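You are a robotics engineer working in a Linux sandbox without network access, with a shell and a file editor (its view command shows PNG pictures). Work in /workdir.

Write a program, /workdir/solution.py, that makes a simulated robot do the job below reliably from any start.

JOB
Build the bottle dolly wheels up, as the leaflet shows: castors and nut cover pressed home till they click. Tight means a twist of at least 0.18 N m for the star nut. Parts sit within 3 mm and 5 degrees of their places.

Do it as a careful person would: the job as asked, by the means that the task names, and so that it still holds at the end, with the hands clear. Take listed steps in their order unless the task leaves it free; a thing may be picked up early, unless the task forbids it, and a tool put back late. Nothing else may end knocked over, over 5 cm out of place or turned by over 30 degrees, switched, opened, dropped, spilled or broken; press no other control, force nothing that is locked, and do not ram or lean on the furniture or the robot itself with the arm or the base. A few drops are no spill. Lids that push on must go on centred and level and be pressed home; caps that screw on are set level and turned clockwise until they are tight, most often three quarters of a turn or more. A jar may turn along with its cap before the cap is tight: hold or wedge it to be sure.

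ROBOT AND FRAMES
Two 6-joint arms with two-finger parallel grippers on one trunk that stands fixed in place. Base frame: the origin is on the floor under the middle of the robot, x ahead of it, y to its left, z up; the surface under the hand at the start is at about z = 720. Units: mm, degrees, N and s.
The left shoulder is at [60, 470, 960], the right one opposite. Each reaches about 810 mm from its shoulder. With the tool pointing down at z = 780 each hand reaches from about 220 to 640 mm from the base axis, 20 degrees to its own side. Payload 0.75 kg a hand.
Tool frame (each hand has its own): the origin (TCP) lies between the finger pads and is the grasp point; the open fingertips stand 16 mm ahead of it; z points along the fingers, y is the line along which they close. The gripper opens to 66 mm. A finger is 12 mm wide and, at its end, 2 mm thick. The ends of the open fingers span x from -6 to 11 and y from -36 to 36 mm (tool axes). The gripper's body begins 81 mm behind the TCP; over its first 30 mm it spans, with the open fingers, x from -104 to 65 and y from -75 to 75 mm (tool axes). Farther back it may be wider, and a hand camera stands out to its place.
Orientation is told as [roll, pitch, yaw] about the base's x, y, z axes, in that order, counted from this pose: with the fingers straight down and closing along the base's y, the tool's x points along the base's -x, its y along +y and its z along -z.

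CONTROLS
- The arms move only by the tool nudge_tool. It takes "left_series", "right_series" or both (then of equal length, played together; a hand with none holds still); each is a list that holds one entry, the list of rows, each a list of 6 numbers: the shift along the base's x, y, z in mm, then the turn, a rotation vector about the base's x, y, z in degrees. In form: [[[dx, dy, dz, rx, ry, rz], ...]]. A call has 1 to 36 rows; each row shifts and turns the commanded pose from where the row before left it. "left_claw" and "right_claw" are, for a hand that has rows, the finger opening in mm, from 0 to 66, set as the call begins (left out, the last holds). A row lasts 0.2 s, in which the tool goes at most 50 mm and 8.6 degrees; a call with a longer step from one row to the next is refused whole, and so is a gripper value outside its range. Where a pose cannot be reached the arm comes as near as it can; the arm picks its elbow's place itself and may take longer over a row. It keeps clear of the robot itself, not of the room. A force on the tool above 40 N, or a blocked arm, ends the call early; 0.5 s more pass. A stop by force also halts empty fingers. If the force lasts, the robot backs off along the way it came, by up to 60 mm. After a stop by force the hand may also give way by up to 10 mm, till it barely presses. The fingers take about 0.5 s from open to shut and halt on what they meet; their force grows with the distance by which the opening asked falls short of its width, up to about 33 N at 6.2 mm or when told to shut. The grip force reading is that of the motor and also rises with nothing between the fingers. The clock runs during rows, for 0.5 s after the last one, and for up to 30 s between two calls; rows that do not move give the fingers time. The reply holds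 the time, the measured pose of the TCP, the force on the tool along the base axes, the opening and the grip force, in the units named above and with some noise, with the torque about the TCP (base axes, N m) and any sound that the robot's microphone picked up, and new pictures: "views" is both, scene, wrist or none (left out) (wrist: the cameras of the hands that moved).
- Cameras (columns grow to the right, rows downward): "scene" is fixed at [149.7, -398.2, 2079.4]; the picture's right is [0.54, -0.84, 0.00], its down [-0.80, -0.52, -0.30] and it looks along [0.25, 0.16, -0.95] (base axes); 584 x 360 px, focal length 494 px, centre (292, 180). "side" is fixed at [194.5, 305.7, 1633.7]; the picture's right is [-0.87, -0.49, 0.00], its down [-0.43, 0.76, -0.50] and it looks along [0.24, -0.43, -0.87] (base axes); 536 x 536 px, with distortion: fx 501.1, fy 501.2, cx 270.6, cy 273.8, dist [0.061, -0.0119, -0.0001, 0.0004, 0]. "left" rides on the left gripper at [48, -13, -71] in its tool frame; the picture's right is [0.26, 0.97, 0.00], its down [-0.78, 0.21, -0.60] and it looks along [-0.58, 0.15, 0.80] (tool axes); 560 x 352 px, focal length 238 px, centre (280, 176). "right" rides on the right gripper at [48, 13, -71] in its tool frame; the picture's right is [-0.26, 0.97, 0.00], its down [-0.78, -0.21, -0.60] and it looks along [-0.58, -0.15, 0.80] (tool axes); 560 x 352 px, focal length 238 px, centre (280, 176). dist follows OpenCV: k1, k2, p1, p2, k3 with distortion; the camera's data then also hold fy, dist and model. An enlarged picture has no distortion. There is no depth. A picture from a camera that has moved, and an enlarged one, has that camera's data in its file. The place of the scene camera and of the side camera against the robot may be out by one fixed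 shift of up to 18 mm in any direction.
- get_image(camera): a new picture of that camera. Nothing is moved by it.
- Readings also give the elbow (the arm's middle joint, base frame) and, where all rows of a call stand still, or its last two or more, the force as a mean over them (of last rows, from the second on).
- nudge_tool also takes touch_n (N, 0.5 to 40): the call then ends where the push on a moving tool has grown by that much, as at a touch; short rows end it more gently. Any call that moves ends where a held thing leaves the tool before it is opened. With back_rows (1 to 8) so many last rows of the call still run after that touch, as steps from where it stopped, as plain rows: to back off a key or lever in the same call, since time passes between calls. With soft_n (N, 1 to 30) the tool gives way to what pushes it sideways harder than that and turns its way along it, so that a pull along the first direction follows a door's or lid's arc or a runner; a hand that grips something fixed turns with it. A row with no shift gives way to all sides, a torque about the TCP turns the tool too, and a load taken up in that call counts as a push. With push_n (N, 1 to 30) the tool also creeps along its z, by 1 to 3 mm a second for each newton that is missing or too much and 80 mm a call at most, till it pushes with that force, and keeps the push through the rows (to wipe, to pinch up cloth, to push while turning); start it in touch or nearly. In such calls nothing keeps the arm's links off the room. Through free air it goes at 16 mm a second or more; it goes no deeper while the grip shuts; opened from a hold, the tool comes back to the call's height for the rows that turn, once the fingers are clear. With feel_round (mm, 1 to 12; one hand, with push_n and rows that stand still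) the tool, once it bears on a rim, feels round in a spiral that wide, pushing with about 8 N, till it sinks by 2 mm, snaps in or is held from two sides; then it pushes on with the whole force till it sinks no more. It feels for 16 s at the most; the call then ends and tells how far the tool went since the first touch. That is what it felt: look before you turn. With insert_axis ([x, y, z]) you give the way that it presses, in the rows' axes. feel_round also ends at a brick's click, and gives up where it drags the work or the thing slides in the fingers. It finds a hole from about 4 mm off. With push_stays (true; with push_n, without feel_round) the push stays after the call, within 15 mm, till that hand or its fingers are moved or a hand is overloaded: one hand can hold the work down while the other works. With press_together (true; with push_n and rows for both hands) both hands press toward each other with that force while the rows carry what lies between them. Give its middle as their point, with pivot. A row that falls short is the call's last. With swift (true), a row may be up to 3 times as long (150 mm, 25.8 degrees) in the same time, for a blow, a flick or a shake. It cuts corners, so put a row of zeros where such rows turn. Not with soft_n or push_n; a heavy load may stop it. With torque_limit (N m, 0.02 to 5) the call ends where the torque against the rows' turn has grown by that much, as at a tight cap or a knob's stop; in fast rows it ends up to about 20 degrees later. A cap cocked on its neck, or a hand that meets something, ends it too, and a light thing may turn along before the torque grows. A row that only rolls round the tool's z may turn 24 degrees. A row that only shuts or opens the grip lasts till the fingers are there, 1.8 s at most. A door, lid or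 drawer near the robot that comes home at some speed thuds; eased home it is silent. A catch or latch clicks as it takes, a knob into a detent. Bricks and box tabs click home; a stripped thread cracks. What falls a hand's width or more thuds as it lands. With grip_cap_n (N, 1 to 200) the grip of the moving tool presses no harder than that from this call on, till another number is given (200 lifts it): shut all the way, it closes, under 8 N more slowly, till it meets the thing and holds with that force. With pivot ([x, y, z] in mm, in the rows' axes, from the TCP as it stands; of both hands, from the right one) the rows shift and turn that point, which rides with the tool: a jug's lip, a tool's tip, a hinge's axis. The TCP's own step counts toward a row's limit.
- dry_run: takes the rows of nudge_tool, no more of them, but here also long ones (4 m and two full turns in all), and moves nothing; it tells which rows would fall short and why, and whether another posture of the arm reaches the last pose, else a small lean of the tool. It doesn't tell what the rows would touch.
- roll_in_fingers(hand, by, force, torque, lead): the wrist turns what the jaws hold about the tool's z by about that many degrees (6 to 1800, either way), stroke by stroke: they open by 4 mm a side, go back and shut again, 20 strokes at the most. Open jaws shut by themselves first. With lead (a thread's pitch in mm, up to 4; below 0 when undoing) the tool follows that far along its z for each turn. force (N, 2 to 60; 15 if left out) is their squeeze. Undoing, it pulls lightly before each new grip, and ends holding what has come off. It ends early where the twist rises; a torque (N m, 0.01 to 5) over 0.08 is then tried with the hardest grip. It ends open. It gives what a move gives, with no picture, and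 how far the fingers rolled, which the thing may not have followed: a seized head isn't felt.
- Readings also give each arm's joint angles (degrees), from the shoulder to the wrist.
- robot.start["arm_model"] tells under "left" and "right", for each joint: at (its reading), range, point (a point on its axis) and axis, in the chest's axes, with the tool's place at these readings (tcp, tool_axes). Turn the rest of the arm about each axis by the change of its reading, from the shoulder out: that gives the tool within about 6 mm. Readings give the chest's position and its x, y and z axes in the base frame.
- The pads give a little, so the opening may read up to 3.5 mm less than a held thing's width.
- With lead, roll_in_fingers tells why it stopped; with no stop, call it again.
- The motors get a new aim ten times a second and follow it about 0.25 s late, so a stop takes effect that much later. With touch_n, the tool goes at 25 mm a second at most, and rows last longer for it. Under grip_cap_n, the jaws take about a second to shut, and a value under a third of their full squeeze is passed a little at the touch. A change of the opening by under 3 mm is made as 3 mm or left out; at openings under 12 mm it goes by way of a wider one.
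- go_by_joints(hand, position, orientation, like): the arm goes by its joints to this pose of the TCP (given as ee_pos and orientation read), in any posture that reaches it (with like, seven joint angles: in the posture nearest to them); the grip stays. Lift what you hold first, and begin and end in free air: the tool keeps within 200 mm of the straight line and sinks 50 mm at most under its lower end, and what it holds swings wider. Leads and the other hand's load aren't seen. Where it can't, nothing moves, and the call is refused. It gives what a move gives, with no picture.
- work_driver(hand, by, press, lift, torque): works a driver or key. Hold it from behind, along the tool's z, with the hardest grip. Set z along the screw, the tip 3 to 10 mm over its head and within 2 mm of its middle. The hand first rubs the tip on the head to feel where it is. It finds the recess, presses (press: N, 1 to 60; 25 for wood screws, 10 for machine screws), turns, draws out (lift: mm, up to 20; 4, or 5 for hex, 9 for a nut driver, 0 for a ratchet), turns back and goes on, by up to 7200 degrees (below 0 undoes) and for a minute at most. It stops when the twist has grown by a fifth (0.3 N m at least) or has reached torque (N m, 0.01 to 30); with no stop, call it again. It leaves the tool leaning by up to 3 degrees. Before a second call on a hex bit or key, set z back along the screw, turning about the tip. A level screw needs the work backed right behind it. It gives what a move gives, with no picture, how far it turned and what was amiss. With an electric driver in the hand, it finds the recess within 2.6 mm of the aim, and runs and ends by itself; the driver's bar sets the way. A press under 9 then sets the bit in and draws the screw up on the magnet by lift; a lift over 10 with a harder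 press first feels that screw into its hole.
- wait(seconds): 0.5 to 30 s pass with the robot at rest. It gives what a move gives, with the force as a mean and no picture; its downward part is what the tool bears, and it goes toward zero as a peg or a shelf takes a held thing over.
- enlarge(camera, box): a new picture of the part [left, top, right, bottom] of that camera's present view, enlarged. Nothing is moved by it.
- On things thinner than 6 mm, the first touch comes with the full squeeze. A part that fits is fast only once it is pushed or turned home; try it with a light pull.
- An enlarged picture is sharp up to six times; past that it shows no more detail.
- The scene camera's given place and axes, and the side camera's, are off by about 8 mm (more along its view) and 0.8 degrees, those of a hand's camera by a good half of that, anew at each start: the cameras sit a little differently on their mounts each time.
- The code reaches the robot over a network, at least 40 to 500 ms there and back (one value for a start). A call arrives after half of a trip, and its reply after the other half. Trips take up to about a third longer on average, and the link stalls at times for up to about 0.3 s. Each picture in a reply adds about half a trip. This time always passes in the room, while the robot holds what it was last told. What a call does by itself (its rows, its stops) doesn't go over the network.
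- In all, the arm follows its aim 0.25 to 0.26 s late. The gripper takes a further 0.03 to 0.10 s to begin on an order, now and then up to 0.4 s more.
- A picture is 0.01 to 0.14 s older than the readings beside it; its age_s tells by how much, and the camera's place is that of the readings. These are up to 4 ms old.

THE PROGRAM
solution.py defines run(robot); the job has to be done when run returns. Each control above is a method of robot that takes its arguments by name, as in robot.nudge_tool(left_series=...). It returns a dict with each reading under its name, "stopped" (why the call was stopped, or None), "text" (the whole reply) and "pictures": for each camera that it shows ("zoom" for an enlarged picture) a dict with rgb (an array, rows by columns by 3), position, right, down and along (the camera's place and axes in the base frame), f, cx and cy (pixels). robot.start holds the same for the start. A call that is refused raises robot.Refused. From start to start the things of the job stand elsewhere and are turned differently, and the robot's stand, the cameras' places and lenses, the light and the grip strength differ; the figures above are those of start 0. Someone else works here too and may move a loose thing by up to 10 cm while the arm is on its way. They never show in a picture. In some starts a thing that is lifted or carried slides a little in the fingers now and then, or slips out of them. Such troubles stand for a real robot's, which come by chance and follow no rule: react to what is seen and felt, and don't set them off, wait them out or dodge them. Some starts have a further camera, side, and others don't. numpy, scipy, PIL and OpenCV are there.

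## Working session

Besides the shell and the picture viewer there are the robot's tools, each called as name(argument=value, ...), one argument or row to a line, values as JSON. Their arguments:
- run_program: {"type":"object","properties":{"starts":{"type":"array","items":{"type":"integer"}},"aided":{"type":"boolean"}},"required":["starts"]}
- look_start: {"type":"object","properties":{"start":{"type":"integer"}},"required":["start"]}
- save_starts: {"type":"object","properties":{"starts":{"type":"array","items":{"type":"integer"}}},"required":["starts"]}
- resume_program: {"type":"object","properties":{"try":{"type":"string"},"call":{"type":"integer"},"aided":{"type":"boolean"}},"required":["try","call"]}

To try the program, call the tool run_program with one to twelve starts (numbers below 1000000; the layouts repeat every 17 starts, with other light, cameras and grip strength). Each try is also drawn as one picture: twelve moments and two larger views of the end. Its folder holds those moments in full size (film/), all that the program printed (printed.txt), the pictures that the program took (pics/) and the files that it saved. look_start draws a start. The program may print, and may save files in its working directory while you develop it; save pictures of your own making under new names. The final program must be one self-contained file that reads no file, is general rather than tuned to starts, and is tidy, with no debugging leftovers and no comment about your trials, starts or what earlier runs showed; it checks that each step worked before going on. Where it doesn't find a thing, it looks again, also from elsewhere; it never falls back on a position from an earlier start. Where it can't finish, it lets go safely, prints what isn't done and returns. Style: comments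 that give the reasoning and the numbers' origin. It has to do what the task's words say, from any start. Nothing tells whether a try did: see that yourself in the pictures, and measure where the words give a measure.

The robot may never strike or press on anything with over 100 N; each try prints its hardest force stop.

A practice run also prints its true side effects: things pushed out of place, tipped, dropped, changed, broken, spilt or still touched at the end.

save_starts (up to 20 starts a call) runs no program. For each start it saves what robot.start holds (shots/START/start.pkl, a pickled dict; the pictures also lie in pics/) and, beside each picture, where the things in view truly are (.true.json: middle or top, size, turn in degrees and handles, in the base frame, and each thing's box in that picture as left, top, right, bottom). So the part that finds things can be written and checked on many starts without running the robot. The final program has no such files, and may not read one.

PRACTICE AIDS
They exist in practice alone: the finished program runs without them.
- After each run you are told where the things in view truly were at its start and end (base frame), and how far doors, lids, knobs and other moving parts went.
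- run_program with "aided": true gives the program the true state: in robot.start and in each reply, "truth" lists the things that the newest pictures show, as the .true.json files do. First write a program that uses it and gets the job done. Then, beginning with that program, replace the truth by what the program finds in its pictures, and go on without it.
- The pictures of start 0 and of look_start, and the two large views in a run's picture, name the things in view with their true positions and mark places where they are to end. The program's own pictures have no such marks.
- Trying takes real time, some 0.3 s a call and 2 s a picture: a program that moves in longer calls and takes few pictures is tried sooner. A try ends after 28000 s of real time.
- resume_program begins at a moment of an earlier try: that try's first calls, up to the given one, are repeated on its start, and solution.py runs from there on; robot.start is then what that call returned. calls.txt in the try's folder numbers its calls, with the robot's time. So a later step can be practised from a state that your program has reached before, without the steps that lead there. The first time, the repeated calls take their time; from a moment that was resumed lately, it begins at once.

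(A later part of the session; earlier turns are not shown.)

run_program(
  starts=[119,120,122,123,126,127,129,130,132,133,134,135],
)

```text
start 119: the program ran to its end; ended at 1746 s after 965 calls; force stops 1, the hardest at 42 N; side effects: none; picture: runs/052_start119/film.png
truly, at the start (base frame, mm): dolly hub middle [528.0, -112.0, 745.0], turned -108.0 degrees; dolly arm middle [408.0, 231.0, 736.0], turned -97.0 degrees; dolly arm middle [464.0, 225.0, 736.0], turned -97.0 degrees; dolly arm middle [520.0, 218.0, 736.0], turned -97.0 degrees; dolly arm middle [575.0, 212.0, 736.0], turned -97.0 degrees; dolly arm middle [631.0, 205.0, 736.0], turned -97.0 degrees; clamp plate middle [430.0, -355.0, 731.0], turned -90.0 degrees; star nut middle [395.0, -455.0, 734.0], turned -90.0 degrees; nut cover middle [465.0, -455.0, 729.0], turned -90.0 degrees; castor middle [543.0, -333.0, 755.0], turned 0.0 degrees; castor middle [530.0, -545.0, 734.0], turned -107.0 degrees; castor middle [543.0, -457.0, 755.0], turned 0.0 degrees; castor middle [693.0, -314.0, 734.0], turned -131.0 degrees; castor middle [640.0, -463.0, 755.0], turned 155.0 degrees; first castor wheel middle [550.0, -333.0, 778.0], turned to -0.0 degrees (shut 0.0, open 360.0); third castor wheel middle [550.0, -457.0, 778.0], turned to 0.0 degrees (shut 0.0, open 360.0)
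truly, at the end (base frame, mm): dolly hub middle [462.0, -83.0, 745.0], turned -104.0 degrees; dolly arm middle [548.0, -105.0, 733.0], turned -14.0 degrees; dolly arm middle [509.0, -8.0, 733.0], turned 59.0 degrees; dolly arm middle [405.0, -15.0, 733.0], turned 130.0 degrees; dolly arm middle [468.0, -171.0, 733.0], turned -86.0 degrees; dolly arm middle [380.0, -116.0, 733.0], turned -158.0 degrees; clamp plate middle [462.0, -83.0, 754.0], turned 82.0 degrees; star nut middle [462.0, -83.0, 772.0], turned 78.0 degrees; nut cover middle [462.0, -83.0, 782.0], turned 65.0 degrees; castor middle [599.0, -117.0, 759.0], turned -13.0 degrees; castor middle [332.0, -136.0, 759.0], turned -159.0 degrees; castor middle [536.0, 37.0, 759.0], turned 61.0 degrees; castor middle [372.0, 25.0, 759.0], turned 133.0 degrees; castor middle [471.0, -223.0, 759.0], turned -87.0 degrees
truly, parts that move: first castor wheel turns from 0 (shut) to 360 (open) degrees: -0 at the start, -0 to 0.9 on the way, 0.9 at the end; third castor wheel turns from 0 (shut) to 360 (open) degrees: 0 at the start, -0.2 to 0 on the way, -0.2 at the end; second castor wheel turns from 0 (shut) to 360 (open) degrees: 0 at the start, 0 to 0.8 on the way, 0.8 at the end; fourth castor wheel turns from 0 (shut) to 360 (open) degrees: -18.9 at the start, -19.9 to -13 on the way, -18.4 at the end; fifth castor wheel turns from 0 (shut) to 360 (open) degrees: -0.1 at the start, -0.1 to -0.1 on the way, -0.1 at the end
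The dolly is built.

start 120: the program ran to its end; ended at 1265 s after 781 calls; force stops 0; side effects: none; picture: runs/052_start120/film.png
truly, at the start (base frame, mm): dolly hub middle [400.0, -39.0, 745.0], turned 170.0 degrees; dolly arm middle [264.0, 284.0, 736.0], turned -105.0 degrees; dolly arm middle [318.0, 270.0, 736.0], turned -105.0 degrees; dolly arm middle [372.0, 255.0, 736.0], turned -105.0 degrees; dolly arm middle [426.0, 240.0, 736.0], turned -105.0 degrees; dolly arm middle [480.0, 226.0, 736.0], turned -105.0 degrees; clamp plate middle [254.0, -341.0, 731.0], turned -93.0 degrees; star nut middle [248.0, -438.0, 734.0], turned -86.0 degrees; nut cover middle [318.0, -434.0, 729.0], turned -86.0 degrees; castor middle [524.0, -253.0, 736.0], turned 48.0 degrees; castor middle [392.0, -369.0, 755.0], turned 4.0 degrees; castor middle [396.0, -431.0, 755.0], turned 4.0 degrees; castor middle [343.0, -324.0, 738.0], turned -170.0 degrees; castor middle [464.0, -395.0, 755.0], turned 4.0 degrees; second castor wheel middle [399.0, -368.0, 778.0], turned to -0.0 degrees (shut 0.0, open 360.0); fifth castor wheel middle [471.0, -395.0, 778.0], turned to -0.0 degrees (shut 0.0, open 360.0)
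truly, at the end (base frame, mm): dolly hub middle [358.0, -20.0, 745.0], turned 25.0 degrees; dolly arm middle [270.0, -29.0, 733.0], turned -175.0 degrees; dolly arm middle [322.0, 61.0, 733.0], turned 114.0 degrees; dolly arm middle [423.0, 42.0, 733.0], turned 44.0 degrees; dolly arm middle [340.0, -106.0, 733.0], turned -102.0 degrees; dolly arm middle [436.0, -62.0, 733.0], turned -28.0 degrees; clamp plate middle [358.0, -19.0, 754.0], turned -42.0 degrees; star nut middle [358.0, -20.0, 772.0], turned 99.0 degrees; nut cover middle [358.0, -20.0, 782.0], turned -63.0 degrees; castor middle [301.0, 109.0, 759.0], turned 114.0 degrees; castor middle [329.0, -157.0, 759.0], turned -103.0 degrees; castor middle [218.0, -34.0, 759.0], turned -176.0 degrees; castor middle [460.0, 78.0, 759.0], turned 45.0 degrees; castor middle [482.0, -86.0, 759.0], turned -27.0 degrees; cabinet top panel middle [284.0, -865.0, 740.0], turned -94.0 degrees; loose right pink cabinet door middle [642.0, 677.0, 855.0], turned 132.0 degrees
truly, parts that move: second castor wheel turns from 0 (shut) to 360 (open) degrees: -0 at the start, -0 to 0.1 on the way, 0.1 at the end; fifth castor wheel turns from 0 (shut) to 360 (open) degrees: -0 at the start, -0.1 to -0 on the way, -0.1 at the end; third castor wheel turns from 0 (shut) to 360 (open) degrees: -0 at the start, -0 to 0.1 on the way, 0.1 at the end; first castor wheel turns from 0 (shut) to 360 (open) degrees: 2.8 at the start, -1.6 to 2.8 on the way, -1.6 at the end; fourth castor wheel turns from 0 (shut) to 360 (open) degrees: 0 at the start, -1.8 to 2.3 on the way, -1.8 at the end
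The dolly is built.

start 122: the program ran to its end; ended at 1587 s after 867 calls; force stops 0; side effects: none; picture: runs/052_start122/film.png
truly, at the start (base frame, mm): dolly hub middle [405.0, -58.0, 745.0], turned 77.0 degrees; dolly arm middle [285.0, 234.0, 736.0], turned -86.0 degrees; dolly arm middle [341.0, 238.0, 736.0], turned -86.0 degrees; dolly arm middle [397.0, 242.0, 736.0], turned -86.0 degrees; dolly arm middle [452.0, 247.0, 736.0], turned -86.0 degrees; dolly arm middle [508.0, 251.0, 736.0], turned -86.0 degrees; clamp plate middle [309.0, -308.0, 731.0], turned -8.0 degrees; star nut middle [295.0, -405.0, 734.0], turned -90.0 degrees; nut cover middle [365.0, -405.0, 729.0], turned -90.0 degrees; castor middle [394.0, -324.0, 738.0], turned -34.0 degrees; castor middle [593.0, -304.0, 735.0], turned 114.0 degrees; castor middle [328.0, -495.0, 734.0], turned 141.0 degrees; castor middle [563.0, -226.0, 736.0], turned 137.0 degrees; castor middle [541.0, -418.0, 755.0], turned 154.0 degrees; first castor wheel middle [387.0, -347.0, 738.0], turned to 0.0 degrees (shut 0.0, open 360.0); castor tray middle [405.0, -345.0, 732.0], turned -90.0 degrees
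truly, at the end (base frame, mm): dolly hub middle [377.0, -29.0, 745.0], turned 126.0 degrees; dolly arm middle [406.0, 55.0, 733.0], turned 70.0 degrees; dolly arm middle [466.0, -30.0, 733.0], turned 0.0 degrees; dolly arm middle [405.0, -113.0, 733.0], turned -71.0 degrees; dolly arm middle [306.0, -81.0, 733.0], turned -143.0 degrees; dolly arm middle [307.0, 25.0, 733.0], turned 142.0 degrees; clamp plate middle [377.0, -29.0, 754.0], turned -84.0 degrees; star nut middle [377.0, -29.0, 772.0], turned -34.0 degrees; nut cover middle [377.0, -29.0, 782.0], turned -107.0 degrees; castor middle [265.0, 56.0, 759.0], turned 143.0 degrees; castor middle [423.0, 104.0, 759.0], turned 71.0 degrees; castor middle [518.0, -30.0, 759.0], turned 0.0 degrees; castor middle [422.0, -162.0, 759.0], turned -72.0 degrees; castor middle [264.0, -112.0, 759.0], turned -142.0 degrees; cabinet top panel middle [334.0, -865.0, 740.0], turned -94.0 degrees
truly, parts that move: first castor wheel turns from 0 (shut) to 360 (open) degrees: 0 at the start, -7.8 to 0 on the way, -7.8 at the end; third castor wheel turns from 0 (shut) to 360 (open) degrees: -4.2 at the start, -6.9 to -4.2 on the way, -6.8 at the end; fourth castor wheel turns from 0 (shut) to 360 (open) degrees: 3.1 at the start, 2.6 to 3.1 on the way, 2.6 at the end; second castor wheel turns from 0 (shut) to 360 (open) degrees: 23.4 at the start, 23.4 to 25.6 on the way, 25.6 at the end; fifth castor wheel turns from 0 (shut) to 360 (open) degrees: -0.4 at the start, -0.4 to -0.4 on the way, -0.4 at the end
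The dolly is built.

start 123: the program ran to its end; ended at 1263 s after 773 calls; force stops 0; side effects: none; picture: runs/052_start123/film.png
truly, at the start (base frame, mm): dolly hub middle [422.0, -16.0, 745.0], turned -73.0 degrees; dolly arm middle [308.0, 286.0, 736.0], turned -94.0 degrees; dolly arm middle [364.0, 282.0, 736.0], turned -94.0 degrees; dolly arm middle [420.0, 279.0, 736.0], turned -94.0 degrees; dolly arm middle [476.0, 275.0, 736.0], turned -94.0 degrees; dolly arm middle [532.0, 271.0, 736.0], turned -94.0 degrees; clamp plate middle [306.0, -299.0, 731.0], turned -126.0 degrees; star nut middle [293.0, -427.0, 734.0], turned -177.0 degrees; nut cover middle [350.0, -409.0, 729.0], turned -89.0 degrees; castor middle [538.0, -228.0, 742.0], turned 120.0 degrees; castor middle [426.0, -347.0, 755.0], turned 1.0 degrees; castor middle [528.0, -513.0, 735.0], turned -163.0 degrees; castor middle [525.0, -315.0, 753.0], turned -180.0 degrees; castor middle [563.0, -360.0, 736.0], turned -52.0 degrees; second castor wheel middle [433.0, -347.0, 778.0], turned to -0.0 degrees (shut 0.0, open 360.0); fourth castor wheel middle [513.0, -317.0, 773.0], turned to -0.0 degrees (shut 0.0, open 360.0)
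truly, at the end (base frame, mm): dolly hub middle [363.0, 3.0, 745.0], turned 159.0 degrees; dolly arm middle [341.0, 89.0, 733.0], turned 104.0 degrees; dolly arm middle [274.0, 8.0, 733.0], turned 177.0 degrees; dolly arm middle [437.0, 51.0, 733.0], turned 33.0 degrees; dolly arm middle [432.0, -53.0, 733.0], turned -38.0 degrees; dolly arm middle [331.0, -80.0, 733.0], turned -111.0 degrees; clamp plate middle [363.0, 2.0, 754.0], turned -63.0 degrees; star nut middle [363.0, 3.0, 772.0], turned -41.0 degrees; nut cover middle [363.0, 3.0, 783.0], turned -9.0 degrees; castor middle [329.0, 139.0, 759.0], turned 103.0 degrees; castor middle [312.0, -129.0, 759.0], turned -111.0 degrees; castor middle [222.0, 11.0, 759.0], turned 177.0 degrees; castor middle [473.0, -85.0, 759.0], turned -36.0 degrees; castor middle [481.0, 80.0, 759.0], turned 32.0 degrees; cabinet top panel middle [334.0, -865.0, 740.0], turned -94.0 degrees
truly, parts that move: second castor wheel turns from 0 (shut) to 360 (open) degrees: -0 at the start, -0 to 0.1 on the way, 0.1 at the end; fourth castor wheel turns from 0 (shut) to 360 (open) degrees: -0 at the start, -1 to -0 on the way, -1 at the end; third castor wheel turns from 0 (shut) to 360 (open) degrees: 2.9 at the start, 2.9 to 3.6 on the way, 3.6 at the end; first castor wheel turns from 0 (shut) to 360 (open) degrees: -6.5 at the start, -20.2 to -6.5 on the way, -20.2 at the end; fifth castor wheel turns from 0 (shut) to 360 (open) degrees: -28.4 at the start, -28.4 to -27.7 on the way, -27.7 at the end
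The dolly is built.

start 126: the program ran to its end; ended at 1324 s after 666 calls; force stops 0; side effects: none; picture: runs/052_start126/film.png
truly, at the start (base frame, mm): dolly hub middle [511.0, -76.0, 745.0], turned -126.0 degrees; dolly arm middle [368.0, 194.0, 736.0], turned -80.0 degrees; dolly arm middle [423.0, 204.0, 736.0], turned -80.0 degrees; dolly arm middle [479.0, 213.0, 736.0], turned -80.0 degrees; dolly arm middle [534.0, 222.0, 736.0], turned -80.0 degrees; dolly arm middle [589.0, 232.0, 736.0], turned -80.0 degrees; clamp plate middle [367.0, -290.0, 731.0], turned -87.0 degrees; star nut middle [336.0, -392.0, 734.0], turned -87.0 degrees; nut cover middle [406.0, -388.0, 729.0], turned -87.0 degrees; castor middle [478.0, -263.0, 755.0], turned 3.0 degrees; castor middle [481.0, -325.0, 755.0], turned 3.0 degrees; castor middle [491.0, -511.0, 734.0], turned 79.0 degrees; castor middle [550.0, -291.0, 755.0], turned 3.0 degrees; castor middle [553.0, -353.0, 755.0], turned 3.0 degrees; second castor wheel middle [489.0, -325.0, 778.0], turned to -0.0 degrees (shut 0.0, open 360.0); first castor wheel middle [486.0, -263.0, 778.0], turned to 0.0 degrees (shut 0.0, open 360.0)
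truly, at the end (base frame, mm): dolly hub middle [428.0, -52.0, 745.0], turned 122.0 degrees; dolly arm middle [359.0, 6.0, 733.0], turned 140.0 degrees; dolly arm middle [449.0, -137.0, 733.0], turned -76.0 degrees; dolly arm middle [460.0, 31.0, 733.0], turned 69.0 degrees; dolly arm middle [516.0, -57.0, 733.0], turned -3.0 degrees; dolly arm middle [352.0, -98.0, 733.0], turned -149.0 degrees; clamp plate middle [427.0, -52.0, 754.0], turned 49.0 degrees; star nut middle [428.0, -52.0, 772.0], turned -148.0 degrees; nut cover middle [428.0, -52.0, 782.0], turned 36.0 degrees; castor middle [568.0, -59.0, 759.0], turned -1.0 degrees; castor middle [308.0, -125.0, 759.0], turned -150.0 degrees; castor middle [479.0, 80.0, 759.0], turned 68.0 degrees; castor middle [319.0, 39.0, 759.0], turned 139.0 degrees; castor middle [462.0, -188.0, 759.0], turned -75.0 degrees; cabinet top panel middle [384.0, -865.0, 740.0], turned -94.0 degrees
truly, parts that move: second castor wheel turns from 0 (shut) to 360 (open) degrees: -0 at the start, -0 to -0 on the way, 0 at the end; first castor wheel turns from 0 (shut) to 360 (open) degrees: 0 at the start, 0 to 0 on the way, 0 at the end; third castor wheel turns from 0 (shut) to 360 (open) degrees: 0 at the start, -0.4 to 0 on the way, -0.4 at the end; fourth castor wheel turns from 0 (shut) to 360 (open) degrees: 0 at the start, 0 to 0 on the way, -0 at the end; fifth castor wheel turns from 0 (shut) to 360 (open) degrees: -0 at the start, -0 to -0 on the way, -0 at the end
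The dolly is built.

start 127: the program ran to its end; ended at 1335 s after 762 calls; force stops 0; side effects: none; picture: runs/052_start127/film.png
truly, at the start (base frame, mm): dolly hub middle [383.0, -90.0, 745.0], turned 98.0 degrees; dolly arm middle [333.0, 319.0, 736.0], turned -108.0 degrees; dolly arm middle [386.0, 302.0, 736.0], turned -108.0 degrees; dolly arm middle [439.0, 285.0, 736.0], turned -108.0 degrees; dolly arm middle [493.0, 268.0, 736.0], turned -108.0 degrees; dolly arm middle [546.0, 251.0, 736.0], turned -108.0 degrees; clamp plate middle [332.0, -311.0, 731.0], turned -91.0 degrees; star nut middle [296.0, -411.0, 734.0], turned -91.0 degrees; nut cover middle [394.0, -424.0, 729.0], turned 103.0 degrees; castor middle [445.0, -290.0, 755.0], turned -1.0 degrees; castor middle [445.0, -352.0, 755.0], turned -1.0 degrees; castor middle [444.0, -414.0, 755.0], turned -1.0 degrees; castor middle [544.0, -273.0, 755.0], turned -176.0 degrees; castor middle [514.0, -384.0, 755.0], turned -1.0 degrees; second castor wheel middle [452.0, -352.0, 778.0], turned to 0.0 degrees (shut 0.0, open 360.0); first castor wheel middle [453.0, -290.0, 778.0], turned to 0.0 degrees (shut 0.0, open 360.0)
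truly, at the end (base frame, mm): dolly hub middle [371.0, 1.0, 745.0], turned -127.0 degrees; dolly arm middle [345.0, 86.0, 733.0], turned 107.0 degrees; dolly arm middle [282.0, 3.0, 733.0], turned 178.0 degrees; dolly arm middle [343.0, -83.0, 733.0], turned -107.0 degrees; dolly arm middle [443.0, -51.0, 733.0], turned -36.0 degrees; dolly arm middle [443.0, 52.0, 733.0], turned 34.0 degrees; clamp plate middle [371.0, 1.0, 754.0], turned -106.0 degrees; star nut middle [371.0, 1.0, 772.0], turned 25.0 degrees; nut cover middle [371.0, 1.0, 782.0], turned 88.0 degrees; castor middle [230.0, 5.0, 759.0], turned 179.0 degrees; castor middle [330.0, 136.0, 759.0], turned 107.0 degrees; castor middle [486.0, 81.0, 759.0], turned 35.0 degrees; castor middle [328.0, -133.0, 759.0], turned -103.0 degrees; castor middle [485.0, -82.0, 759.0], turned -35.0 degrees; cabinet top panel middle [334.0, -865.0, 740.0], turned -94.0 degrees
truly, parts that move: second castor wheel turns from 0 (shut) to 360 (open) degrees: 0 at the start, -0.2 to 0 on the way, -0.2 at the end; first castor wheel turns from 0 (shut) to 360 (open) degrees: 0 at the start, 0 to 0 on the way, -0 at the end; third castor wheel turns from 0 (shut) to 360 (open) degrees: 0 at the start, 0 to 0 on the way, -0 at the end; fourth castor wheel turns from 0 (shut) to 360 (open) degrees: 0.3 at the start, -0.2 to 0.4 on the way, -0.2 at the end; fifth castor wheel turns from 0 (shut) to 360 (open) degrees: -0 at the start, -0.1 to -0 on the way, -0.1 at the end
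The dolly is built.

start 129: the program ran to its end; ended at 1511 s after 855 calls; force stops 0; side effects: none; picture: runs/052_start129/film.png
truly, at the start (base frame, mm): dolly hub middle [444.0, -104.0, 745.0], turned 32.0 degrees; dolly arm middle [381.0, 135.0, 736.0], turned -81.0 degrees; dolly arm middle [436.0, 143.0, 736.0], turned -81.0 degrees; dolly arm middle [492.0, 152.0, 736.0], turned -81.0 degrees; dolly arm middle [547.0, 160.0, 736.0], turned -81.0 degrees; dolly arm middle [602.0, 169.0, 736.0], turned -81.0 degrees; clamp plate middle [380.0, -405.0, 731.0], turned -90.0 degrees; star nut middle [345.0, -505.0, 734.0], turned -90.0 degrees; nut cover middle [413.0, -492.0, 729.0], turned 71.0 degrees; castor middle [493.0, -383.0, 755.0], turned 0.0 degrees; castor middle [424.0, -309.0, 734.0], turned -113.0 degrees; castor middle [489.0, -586.0, 734.0], turned 52.0 degrees; castor middle [654.0, -367.0, 734.0], turned 13.0 degrees; castor middle [563.0, -476.0, 755.0], turned 0.0 degrees; first castor wheel middle [500.0, -383.0, 778.0], turned to 0.0 degrees (shut 0.0, open 360.0); second castor wheel middle [401.0, -307.0, 734.0], turned to 0.0 degrees (shut 0.0, open 360.0)
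truly, at the end (base frame, mm): dolly hub middle [461.0, -115.0, 745.0], turned -137.0 degrees; dolly arm middle [451.0, -26.0, 733.0], turned 97.0 degrees; dolly arm middle [522.0, -179.0, 733.0], turned -46.0 degrees; dolly arm middle [541.0, -77.0, 733.0], turned 25.0 degrees; dolly arm middle [374.0, -97.0, 733.0], turned 169.0 degrees; dolly arm middle [418.0, -192.0, 733.0], turned -119.0 degrees; clamp plate middle [461.0, -114.0, 754.0], turned 47.0 degrees; star nut middle [461.0, -115.0, 772.0], turned -140.0 degrees; nut cover middle [461.0, -115.0, 782.0], turned -137.0 degrees; castor middle [557.0, -216.0, 759.0], turned -47.0 degrees; castor middle [445.0, 26.0, 759.0], turned 95.0 degrees; castor middle [323.0, -87.0, 759.0], turned 167.0 degrees; castor middle [393.0, -238.0, 759.0], turned -119.0 degrees; castor middle [588.0, -54.0, 759.0], turned 26.0 degrees; castor tray middle [450.0, -445.0, 732.0], turned -90.0 degrees
truly, parts that move: first castor wheel turns from 0 (shut) to 360 (open) degrees: 0 at the start, -1.9 to 0 on the way, -1.9 at the end; second castor wheel turns from 0 (shut) to 360 (open) degrees: 0 at the start, 0 to 0.1 on the way, 0.1 at the end; third castor wheel turns from 0 (shut) to 360 (open) degrees: 0 at the start, -0.5 to 0 on the way, -0.5 at the end; fifth castor wheel turns from 0 (shut) to 360 (open) degrees: -0 at the start, -0 to -0 on the way, 0 at the end; fourth castor wheel turns from 0 (shut) to 360 (open) degrees: -30 at the start, -30.5 to -30 on the way, -30.4 at the end
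The dolly is built.

start 130: the program ran to its end; ended at 1242 s after 749 calls; force stops 0; side effects: none; picture: runs/052_start130/film.png
truly, at the start (base frame, mm): dolly hub middle [529.0, 5.0, 745.0], turned -128.0 degrees; dolly arm middle [400.0, 242.0, 736.0], turned -91.0 degrees; dolly arm middle [456.0, 241.0, 736.0], turned -91.0 degrees; dolly arm middle [512.0, 240.0, 736.0], turned -91.0 degrees; dolly arm middle [568.0, 239.0, 736.0], turned -91.0 degrees; dolly arm middle [624.0, 239.0, 736.0], turned -91.0 degrees; clamp plate middle [397.0, -300.0, 731.0], turned -90.0 degrees; star nut middle [363.0, -401.0, 734.0], turned -90.0 degrees; nut cover middle [433.0, -400.0, 729.0], turned -90.0 degrees; castor middle [509.0, -277.0, 755.0], turned 0.0 degrees; castor middle [510.0, -339.0, 755.0], turned 0.0 degrees; castor middle [510.0, -401.0, 755.0], turned 0.0 degrees; castor middle [580.0, -308.0, 755.0], turned 0.0 degrees; castor middle [638.0, -365.0, 739.0], turned 18.0 degrees; first castor wheel middle [517.0, -277.0, 778.0], turned to 0.0 degrees (shut 0.0, open 360.0); second castor wheel middle [517.0, -339.0, 778.0], turned to 0.0 degrees (shut 0.0, open 360.0)
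truly, at the end (base frame, mm): dolly hub middle [427.0, -51.0, 745.0], turned 120.0 degrees; dolly arm middle [362.0, 9.0, 733.0], turned 137.0 degrees; dolly arm middle [463.0, 30.0, 733.0], turned 67.0 degrees; dolly arm middle [515.0, -60.0, 733.0], turned -5.0 degrees; dolly arm middle [445.0, -138.0, 733.0], turned -78.0 degrees; dolly arm middle [350.0, -95.0, 733.0], turned -150.0 degrees; clamp plate middle [427.0, -51.0, 754.0], turned 16.0 degrees; star nut middle [427.0, -51.0, 772.0], turned 97.0 degrees; nut cover middle [427.0, -51.0, 782.0], turned 18.0 degrees; castor middle [305.0, -122.0, 759.0], turned -151.0 degrees; castor middle [324.0, 44.0, 759.0], turned 136.0 degrees; castor middle [567.0, -65.0, 759.0], turned -2.0 degrees; castor middle [456.0, -189.0, 759.0], turned -77.0 degrees; castor middle [484.0, 78.0, 759.0], turned 65.0 degrees; cabinet top panel middle [434.0, -865.0, 740.0], turned -94.0 degrees
truly, parts that move: first castor wheel turns from 0 (shut) to 360 (open) degrees: 0 at the start, 0 to 0 on the way, 0 at the end; second castor wheel turns from 0 (shut) to 360 (open) degrees: 0 at the start, 0 to 0 on the way, 0 at the end; third castor wheel turns from 0 (shut) to 360 (open) degrees: -0 at the start, -0 to 0.1 on the way, 0.1 at the end; fourth castor wheel turns from 0 (shut) to 360 (open) degrees: 0 at the start, 0 to 0 on the way, 0 at the end; fifth castor wheel turns from 0 (shut) to 360 (open) degrees: 11.5 at the start, 11.3 to 16.6 on the way, 13.4 at the end
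The dolly is built.

start 132: the program ran to its end; ended at 1566 s after 835 calls; force stops 1, the hardest at 41 N; side effects: wd plate is still touched; wd nut is still touched; picture: runs/052_start132/film.png
truly, at the start (base frame, mm): dolly hub middle [432.0, -49.0, 745.0], turned 16.0 degrees; dolly arm middle [334.0, 228.0, 736.0], turned -82.0 degrees; dolly arm middle [389.0, 236.0, 736.0], turned -82.0 degrees; dolly arm middle [445.0, 245.0, 736.0], turned -82.0 degrees; dolly arm middle [500.0, 253.0, 736.0], turned -82.0 degrees; dolly arm middle [555.0, 261.0, 736.0], turned -82.0 degrees; clamp plate middle [327.0, -296.0, 731.0], turned -96.0 degrees; star nut middle [281.0, -391.0, 734.0], turned -96.0 degrees; nut cover middle [376.0, -421.0, 729.0], turned -105.0 degrees; castor middle [441.0, -286.0, 755.0], turned -6.0 degrees; castor middle [541.0, -206.0, 734.0], turned -155.0 degrees; castor middle [428.0, -409.0, 755.0], turned -6.0 degrees; castor middle [579.0, -327.0, 734.0], turned 33.0 degrees; castor middle [625.0, -407.0, 735.0], turned 80.0 degrees; first castor wheel middle [448.0, -287.0, 778.0], turned to -0.0 degrees (shut 0.0, open 360.0); third castor wheel middle [435.0, -410.0, 778.0], turned to -0.0 degrees (shut 0.0, open 360.0)
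truly, at the end (base frame, mm): dolly hub middle [482.0, -356.0, 769.0], turned 60.0 degrees; dolly arm middle [518.0, -438.0, 757.0], turned -66.0 degrees; dolly arm middle [500.0, -269.0, 757.0], turned 78.0 degrees; dolly arm middle [571.0, -348.0, 757.0], turned 5.0 degrees; dolly arm middle [405.0, -313.0, 757.0], turned 151.0 degrees; dolly arm middle [417.0, -417.0, 757.0], turned -137.0 degrees; clamp plate middle [481.0, -356.0, 778.0], turned 167.0 degrees; star nut middle [482.0, -356.0, 796.0], turned -106.0 degrees; nut cover middle [355.0, -399.0, 729.0], turned -107.0 degrees; castor middle [426.0, -268.0, 755.0], turned -9.0 degrees; castor middle [541.0, -206.0, 734.0], turned -155.0 degrees; castor middle [402.0, -384.0, 759.0], turned 9.0 degrees; castor middle [579.0, -327.0, 734.0], turned 33.0 degrees; castor middle [625.0, -407.0, 735.0], turned 80.0 degrees; third castor wheel middle [406.0, -378.0, 781.0], turned to -63.6 degrees (shut 0.0, open 360.0); castor tray middle [378.0, -322.0, 732.0], turned -99.0 degrees
truly, parts that move: first castor wheel turns from 0 (shut) to 360 (open) degrees: -0 at the start, -0 to -0 on the way, -0 at the end; third castor wheel turns from 0 (shut) to 360 (open) degrees: -0 at the start, -63.8 to -0 on the way, -63.6 at the end; second castor wheel turns from 0 (shut) to 360 (open) degrees: 0 at the start, 0 to 0 on the way, 0 at the end; left pink door pivot pin slides from 0 (shut) to 8 (open) mm: -0 at the start, -0 to -0 on the way, -0 at the end; fourth castor wheel turns from 0 (shut) to 360 (open) degrees: -6.7 at the start, -6.7 to -6.7 on the way, -6.7 at the end
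Cannot finish: a dolly is nowhere in sight
The right hand stays where it is: the right hand was stopped: stopped in row 8 (right hand): the force on the tool passed its limit at 41 N (the readings are from after the stop); the commanded pose is now the measured one
Not fitted: 1 x star nut, 1 x nut cover, 5 x castor

start 133: the program ran to its end; ended at 1346 s after 775 calls; force stops 0; side effects: none; picture: runs/052_start133/film.png
truly, at the start (base frame, mm): dolly hub middle [434.0, 57.0, 745.0], turned 112.0 degrees; dolly arm middle [340.0, 331.0, 736.0], turned -95.0 degrees; dolly arm middle [395.0, 326.0, 736.0], turned -95.0 degrees; dolly arm middle [451.0, 321.0, 736.0], turned -95.0 degrees; dolly arm middle [507.0, 316.0, 736.0], turned -95.0 degrees; dolly arm middle [563.0, 311.0, 736.0], turned -95.0 degrees; clamp plate middle [379.0, -236.0, 731.0], turned -91.0 degrees; star nut middle [343.0, -336.0, 734.0], turned -91.0 degrees; nut cover middle [430.0, -352.0, 729.0], turned 141.0 degrees; castor middle [492.0, -216.0, 755.0], turned -1.0 degrees; castor middle [491.0, -278.0, 755.0], turned -1.0 degrees; castor middle [490.0, -340.0, 755.0], turned -1.0 degrees; castor middle [562.0, -248.0, 755.0], turned -1.0 degrees; castor middle [561.0, -310.0, 755.0], turned -1.0 degrees; second castor wheel middle [499.0, -278.0, 778.0], turned to 0.0 degrees (shut 0.0, open 360.0); first castor wheel middle [500.0, -216.0, 778.0], turned to 0.0 degrees (shut 0.0, open 360.0)
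truly, at the end (base frame, mm): dolly hub middle [401.0, -14.0, 745.0], turned 153.0 degrees; dolly arm middle [480.0, 26.0, 733.0], turned 27.0 degrees; dolly arm middle [465.0, -77.0, 733.0], turned -44.0 degrees; dolly arm middle [314.0, -1.0, 733.0], turned 172.0 degrees; dolly arm middle [386.0, 73.0, 733.0], turned 100.0 degrees; dolly arm middle [362.0, -94.0, 733.0], turned -115.0 degrees; clamp plate middle [402.0, -14.0, 754.0], turned 162.0 degrees; star nut middle [401.0, -14.0, 772.0], turned -18.0 degrees; nut cover middle [401.0, -14.0, 782.0], turned -23.0 degrees; castor middle [262.0, 6.0, 759.0], turned 172.0 degrees; castor middle [526.0, 50.0, 759.0], turned 26.0 degrees; castor middle [377.0, 124.0, 759.0], turned 100.0 degrees; castor middle [502.0, -113.0, 759.0], turned -44.0 degrees; castor middle [340.0, -141.0, 759.0], turned -115.0 degrees; cabinet top panel middle [384.0, -815.0, 740.0], turned -94.0 degrees
truly, parts that move: second castor wheel turns from 0 (shut) to 360 (open) degrees: 0 at the start, -0.4 to 0 on the way, -0.4 at the end; first castor wheel turns from 0 (shut) to 360 (open) degrees: 0 at the start, -0.4 to 0 on the way, -0.4 at the end; fourth castor wheel turns from 0 (shut) to 360 (open) degrees: 0 at the start, -0.3 to 0 on the way, -0.3 at the end; third castor wheel turns from 0 (shut) to 360 (open) degrees: -0 at the start, -0.4 to -0 on the way, -0.4 at the end; fifth castor wheel turns from 0 (shut) to 360 (open) degrees: -0.2 at the start, -0.2 to -0.2 on the way, -0.2 at the end
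The dolly is built.

start 134: the program ran to its end; ended at 1468 s after 914 calls; force stops 0; side effects: none; picture: runs/052_start134/film.png
truly, at the start (base frame, mm): dolly hub middle [389.0, -139.0, 745.0], turned -81.0 degrees; dolly arm middle [339.0, 114.0, 736.0], turned -76.0 degrees; dolly arm middle [394.0, 127.0, 736.0], turned -76.0 degrees; dolly arm middle [448.0, 141.0, 736.0], turned -76.0 degrees; dolly arm middle [503.0, 154.0, 736.0], turned -76.0 degrees; dolly arm middle [557.0, 167.0, 736.0], turned -76.0 degrees; clamp plate middle [376.0, -374.0, 731.0], turned -98.0 degrees; star nut middle [328.0, -468.0, 734.0], turned -98.0 degrees; nut cover middle [396.0, -491.0, 729.0], turned -99.0 degrees; castor middle [490.0, -367.0, 755.0], turned -8.0 degrees; castor middle [482.0, -428.0, 755.0], turned -8.0 degrees; castor middle [474.0, -490.0, 755.0], turned -8.0 degrees; castor middle [556.0, -407.0, 755.0], turned -8.0 degrees; castor middle [599.0, -528.0, 742.0], turned -85.0 degrees; second castor wheel middle [489.0, -429.0, 778.0], turned to 0.0 degrees (shut 0.0, open 360.0); third castor wheel middle [481.0, -491.0, 778.0], turned to -0.0 degrees (shut 0.0, open 360.0)
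truly, at the end (base frame, mm): dolly hub middle [416.0, -139.0, 745.0], turned -136.0 degrees; dolly arm middle [376.0, -217.0, 733.0], turned -117.0 degrees; dolly arm middle [478.0, -202.0, 733.0], turned -45.0 degrees; dolly arm middle [495.0, -99.0, 733.0], turned 27.0 degrees; dolly arm middle [402.0, -51.0, 733.0], turned 99.0 degrees; dolly arm middle [328.0, -124.0, 733.0], turned 171.0 degrees; clamp plate middle [415.0, -139.0, 754.0], turned 13.0 degrees; star nut middle [416.0, -139.0, 772.0], turned 53.0 degrees; nut cover middle [416.0, -139.0, 782.0], turned -57.0 degrees; castor middle [515.0, -238.0, 759.0], turned -44.0 degrees; castor middle [277.0, -116.0, 759.0], turned 170.0 degrees; castor middle [541.0, -76.0, 759.0], turned 27.0 degrees; castor middle [352.0, -264.0, 759.0], turned -118.0 degrees; castor middle [394.0, 0.0, 759.0], turned 98.0 degrees
truly, parts that move: second castor wheel turns from 0 (shut) to 360 (open) degrees: 0 at the start, 0 to 0 on the way, 0 at the end; third castor wheel turns from 0 (shut) to 360 (open) degrees: -0 at the start, -0 to -0 on the way, 0 at the end; first castor wheel turns from 0 (shut) to 360 (open) degrees: 0 at the start, -0.1 to 0 on the way, -0.1 at the end; fourth castor wheel turns from 0 (shut) to 360 (open) degrees: 0 at the start, 0 to 0 on the way, 0 at the end; fifth castor wheel turns from 0 (shut) to 360 (open) degrees: 0.4 at the start, 0.4 to 3.2 on the way, 3.2 at the end
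The dolly is built.

start 135: the program ran to its end; ended at 1266 s after 815 calls; force stops 0; side effects: none; picture: runs/052_start135/film.png
truly, at the start (base frame, mm): dolly hub middle [559.0, -48.0, 745.0], turned 154.0 degrees; dolly arm middle [389.0, 227.0, 736.0], turned -91.0 degrees; dolly arm middle [444.0, 226.0, 736.0], turned -91.0 degrees; dolly arm middle [500.0, 224.0, 736.0], turned -91.0 degrees; dolly arm middle [556.0, 223.0, 736.0], turned -91.0 degrees; dolly arm middle [612.0, 222.0, 736.0], turned -91.0 degrees; clamp plate middle [453.0, -313.0, 731.0], turned 94.0 degrees; star nut middle [395.0, -423.0, 734.0], turned -90.0 degrees; nut cover middle [494.0, -416.0, 729.0], turned 82.0 degrees; castor middle [368.0, -361.0, 739.0], turned -20.0 degrees; castor middle [542.0, -362.0, 755.0], turned 0.0 degrees; castor middle [542.0, -424.0, 755.0], turned 0.0 degrees; castor middle [674.0, -306.0, 740.0], turned -59.0 degrees; castor middle [612.0, -393.0, 755.0], turned 0.0 degrees; third castor wheel middle [550.0, -424.0, 778.0], turned to -0.0 degrees (shut 0.0, open 360.0); second castor wheel middle [549.0, -362.0, 778.0], turned to -0.0 degrees (shut 0.0, open 360.0)
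truly, at the end (base frame, mm): dolly hub middle [461.0, -70.0, 745.0], turned 137.0 degrees; dolly arm middle [400.0, -133.0, 733.0], turned -135.0 degrees; dolly arm middle [548.0, -53.0, 733.0], turned 12.0 degrees; dolly arm middle [472.0, 19.0, 733.0], turned 84.0 degrees; dolly arm middle [504.0, -147.0, 733.0], turned -61.0 degrees; dolly arm middle [381.0, -31.0, 733.0], turned 154.0 degrees; clamp plate middle [461.0, -70.0, 754.0], turned -146.0 degrees; star nut middle [461.0, -70.0, 772.0], turned 138.0 degrees; nut cover middle [461.0, -70.0, 782.0], turned 156.0 degrees; castor middle [335.0, -8.0, 759.0], turned 153.0 degrees; castor middle [529.0, -193.0, 759.0], turned -60.0 degrees; castor middle [599.0, -42.0, 759.0], turned 12.0 degrees; castor middle [478.0, 70.0, 759.0], turned 83.0 degrees; castor middle [364.0, -170.0, 759.0], turned -136.0 degrees; cabinet top panel middle [434.0, -865.0, 740.0], turned -94.0 degrees
truly, parts that move: third castor wheel turns from 0 (shut) to 360 (open) degrees: -0 at the start, -0.1 to -0 on the way, -0.1 at the end; second castor wheel turns from 0 (shut) to 360 (open) degrees: -0 at the start, -0 to -0 on the way, 0 at the end; first castor wheel turns from 0 (shut) to 360 (open) degrees: 1.3 at the start, 1.3 to 4.3 on the way, 4.3 at the end; fourth castor wheel turns from 0 (shut) to 360 (open) degrees: -14.8 at the start, -15.7 to -14 on the way, -15.1 at the end; fifth castor wheel turns from 0 (shut) to 360 (open) degrees: -0 at the start, -0.3 to -0 on the way, -0.3 at the end
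The dolly is built.
```

```bash
cd /workdir; grep -E 'STEP|SETBACK|CRASH' runs/052_start132/dev.log | cut -c1-220; cat runs/052_start132/printed.txt | tail -20
```

```text
[28 58] STEP calibrate right 72s cpu 3s
[47 58] STEP take_stock  66s cpu 12s
[66 110] STEP site_hub  53s cpu 1s
[93 170] STEP calibrate left 63s cpu 4s
[99 170] STEP g arm 5 [(n 9s cpu 2s
[129 223] STEP add arm 1 76s cpu 2s
[157 268] STEP add arm 2 65s cpu 1s
[195 332] STEP add arm 3 109s cpu 2s
[232 396] SETBACK lost track of the dolly
[252 434] SETBACK lost track of the dolly
[276 481] SETBACK lost track of the dolly
[293 511] SETBACK lost track of the dolly
[342 589] STEP add arm 4 448s cpu 12s
[375 643] STEP add arm 5 85s cpu 2s
[406 694] STEP add clamp plate 1 89s cpu 4s
[519 913] SETBACK lost track of the star nut
[548 960] SETBACK lost track of the dolly
[584 1045] SETBACK a dolly is nowhere in sight
[621 1121] SETBACK a dolly is nowhere in sight
[656 1195] SETBACK a dolly is nowhere in sight
[690 1266] SETBACK a dolly is nowhere in sight
[725 1339] SETBACK a dolly is nowhere in sight
[761 1412] SETBACK a dolly is nowhere in sight
[797 1486] SETBACK a dolly is nowhere in sight
[832 1557] SETBACK a dolly is nowhere in sight
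[835 1566] SETBACK the right hand was stopped: stopped in row 8 (right hand): the force on the tool passed its limit at 41 N (the readings are from after the stop); the commanded pose is now the measured one
Cannot finish: a dolly is nowhere in sight
The right hand stays where it is: the right hand was stopped: stopped in row 8 (right hand): the force on the tool passed its limit at 41 N (the readings are from after the stop); the commanded pose is now the measured one
Not fitted: 1 x star nut, 1 x nut cover, 5 x castor
```

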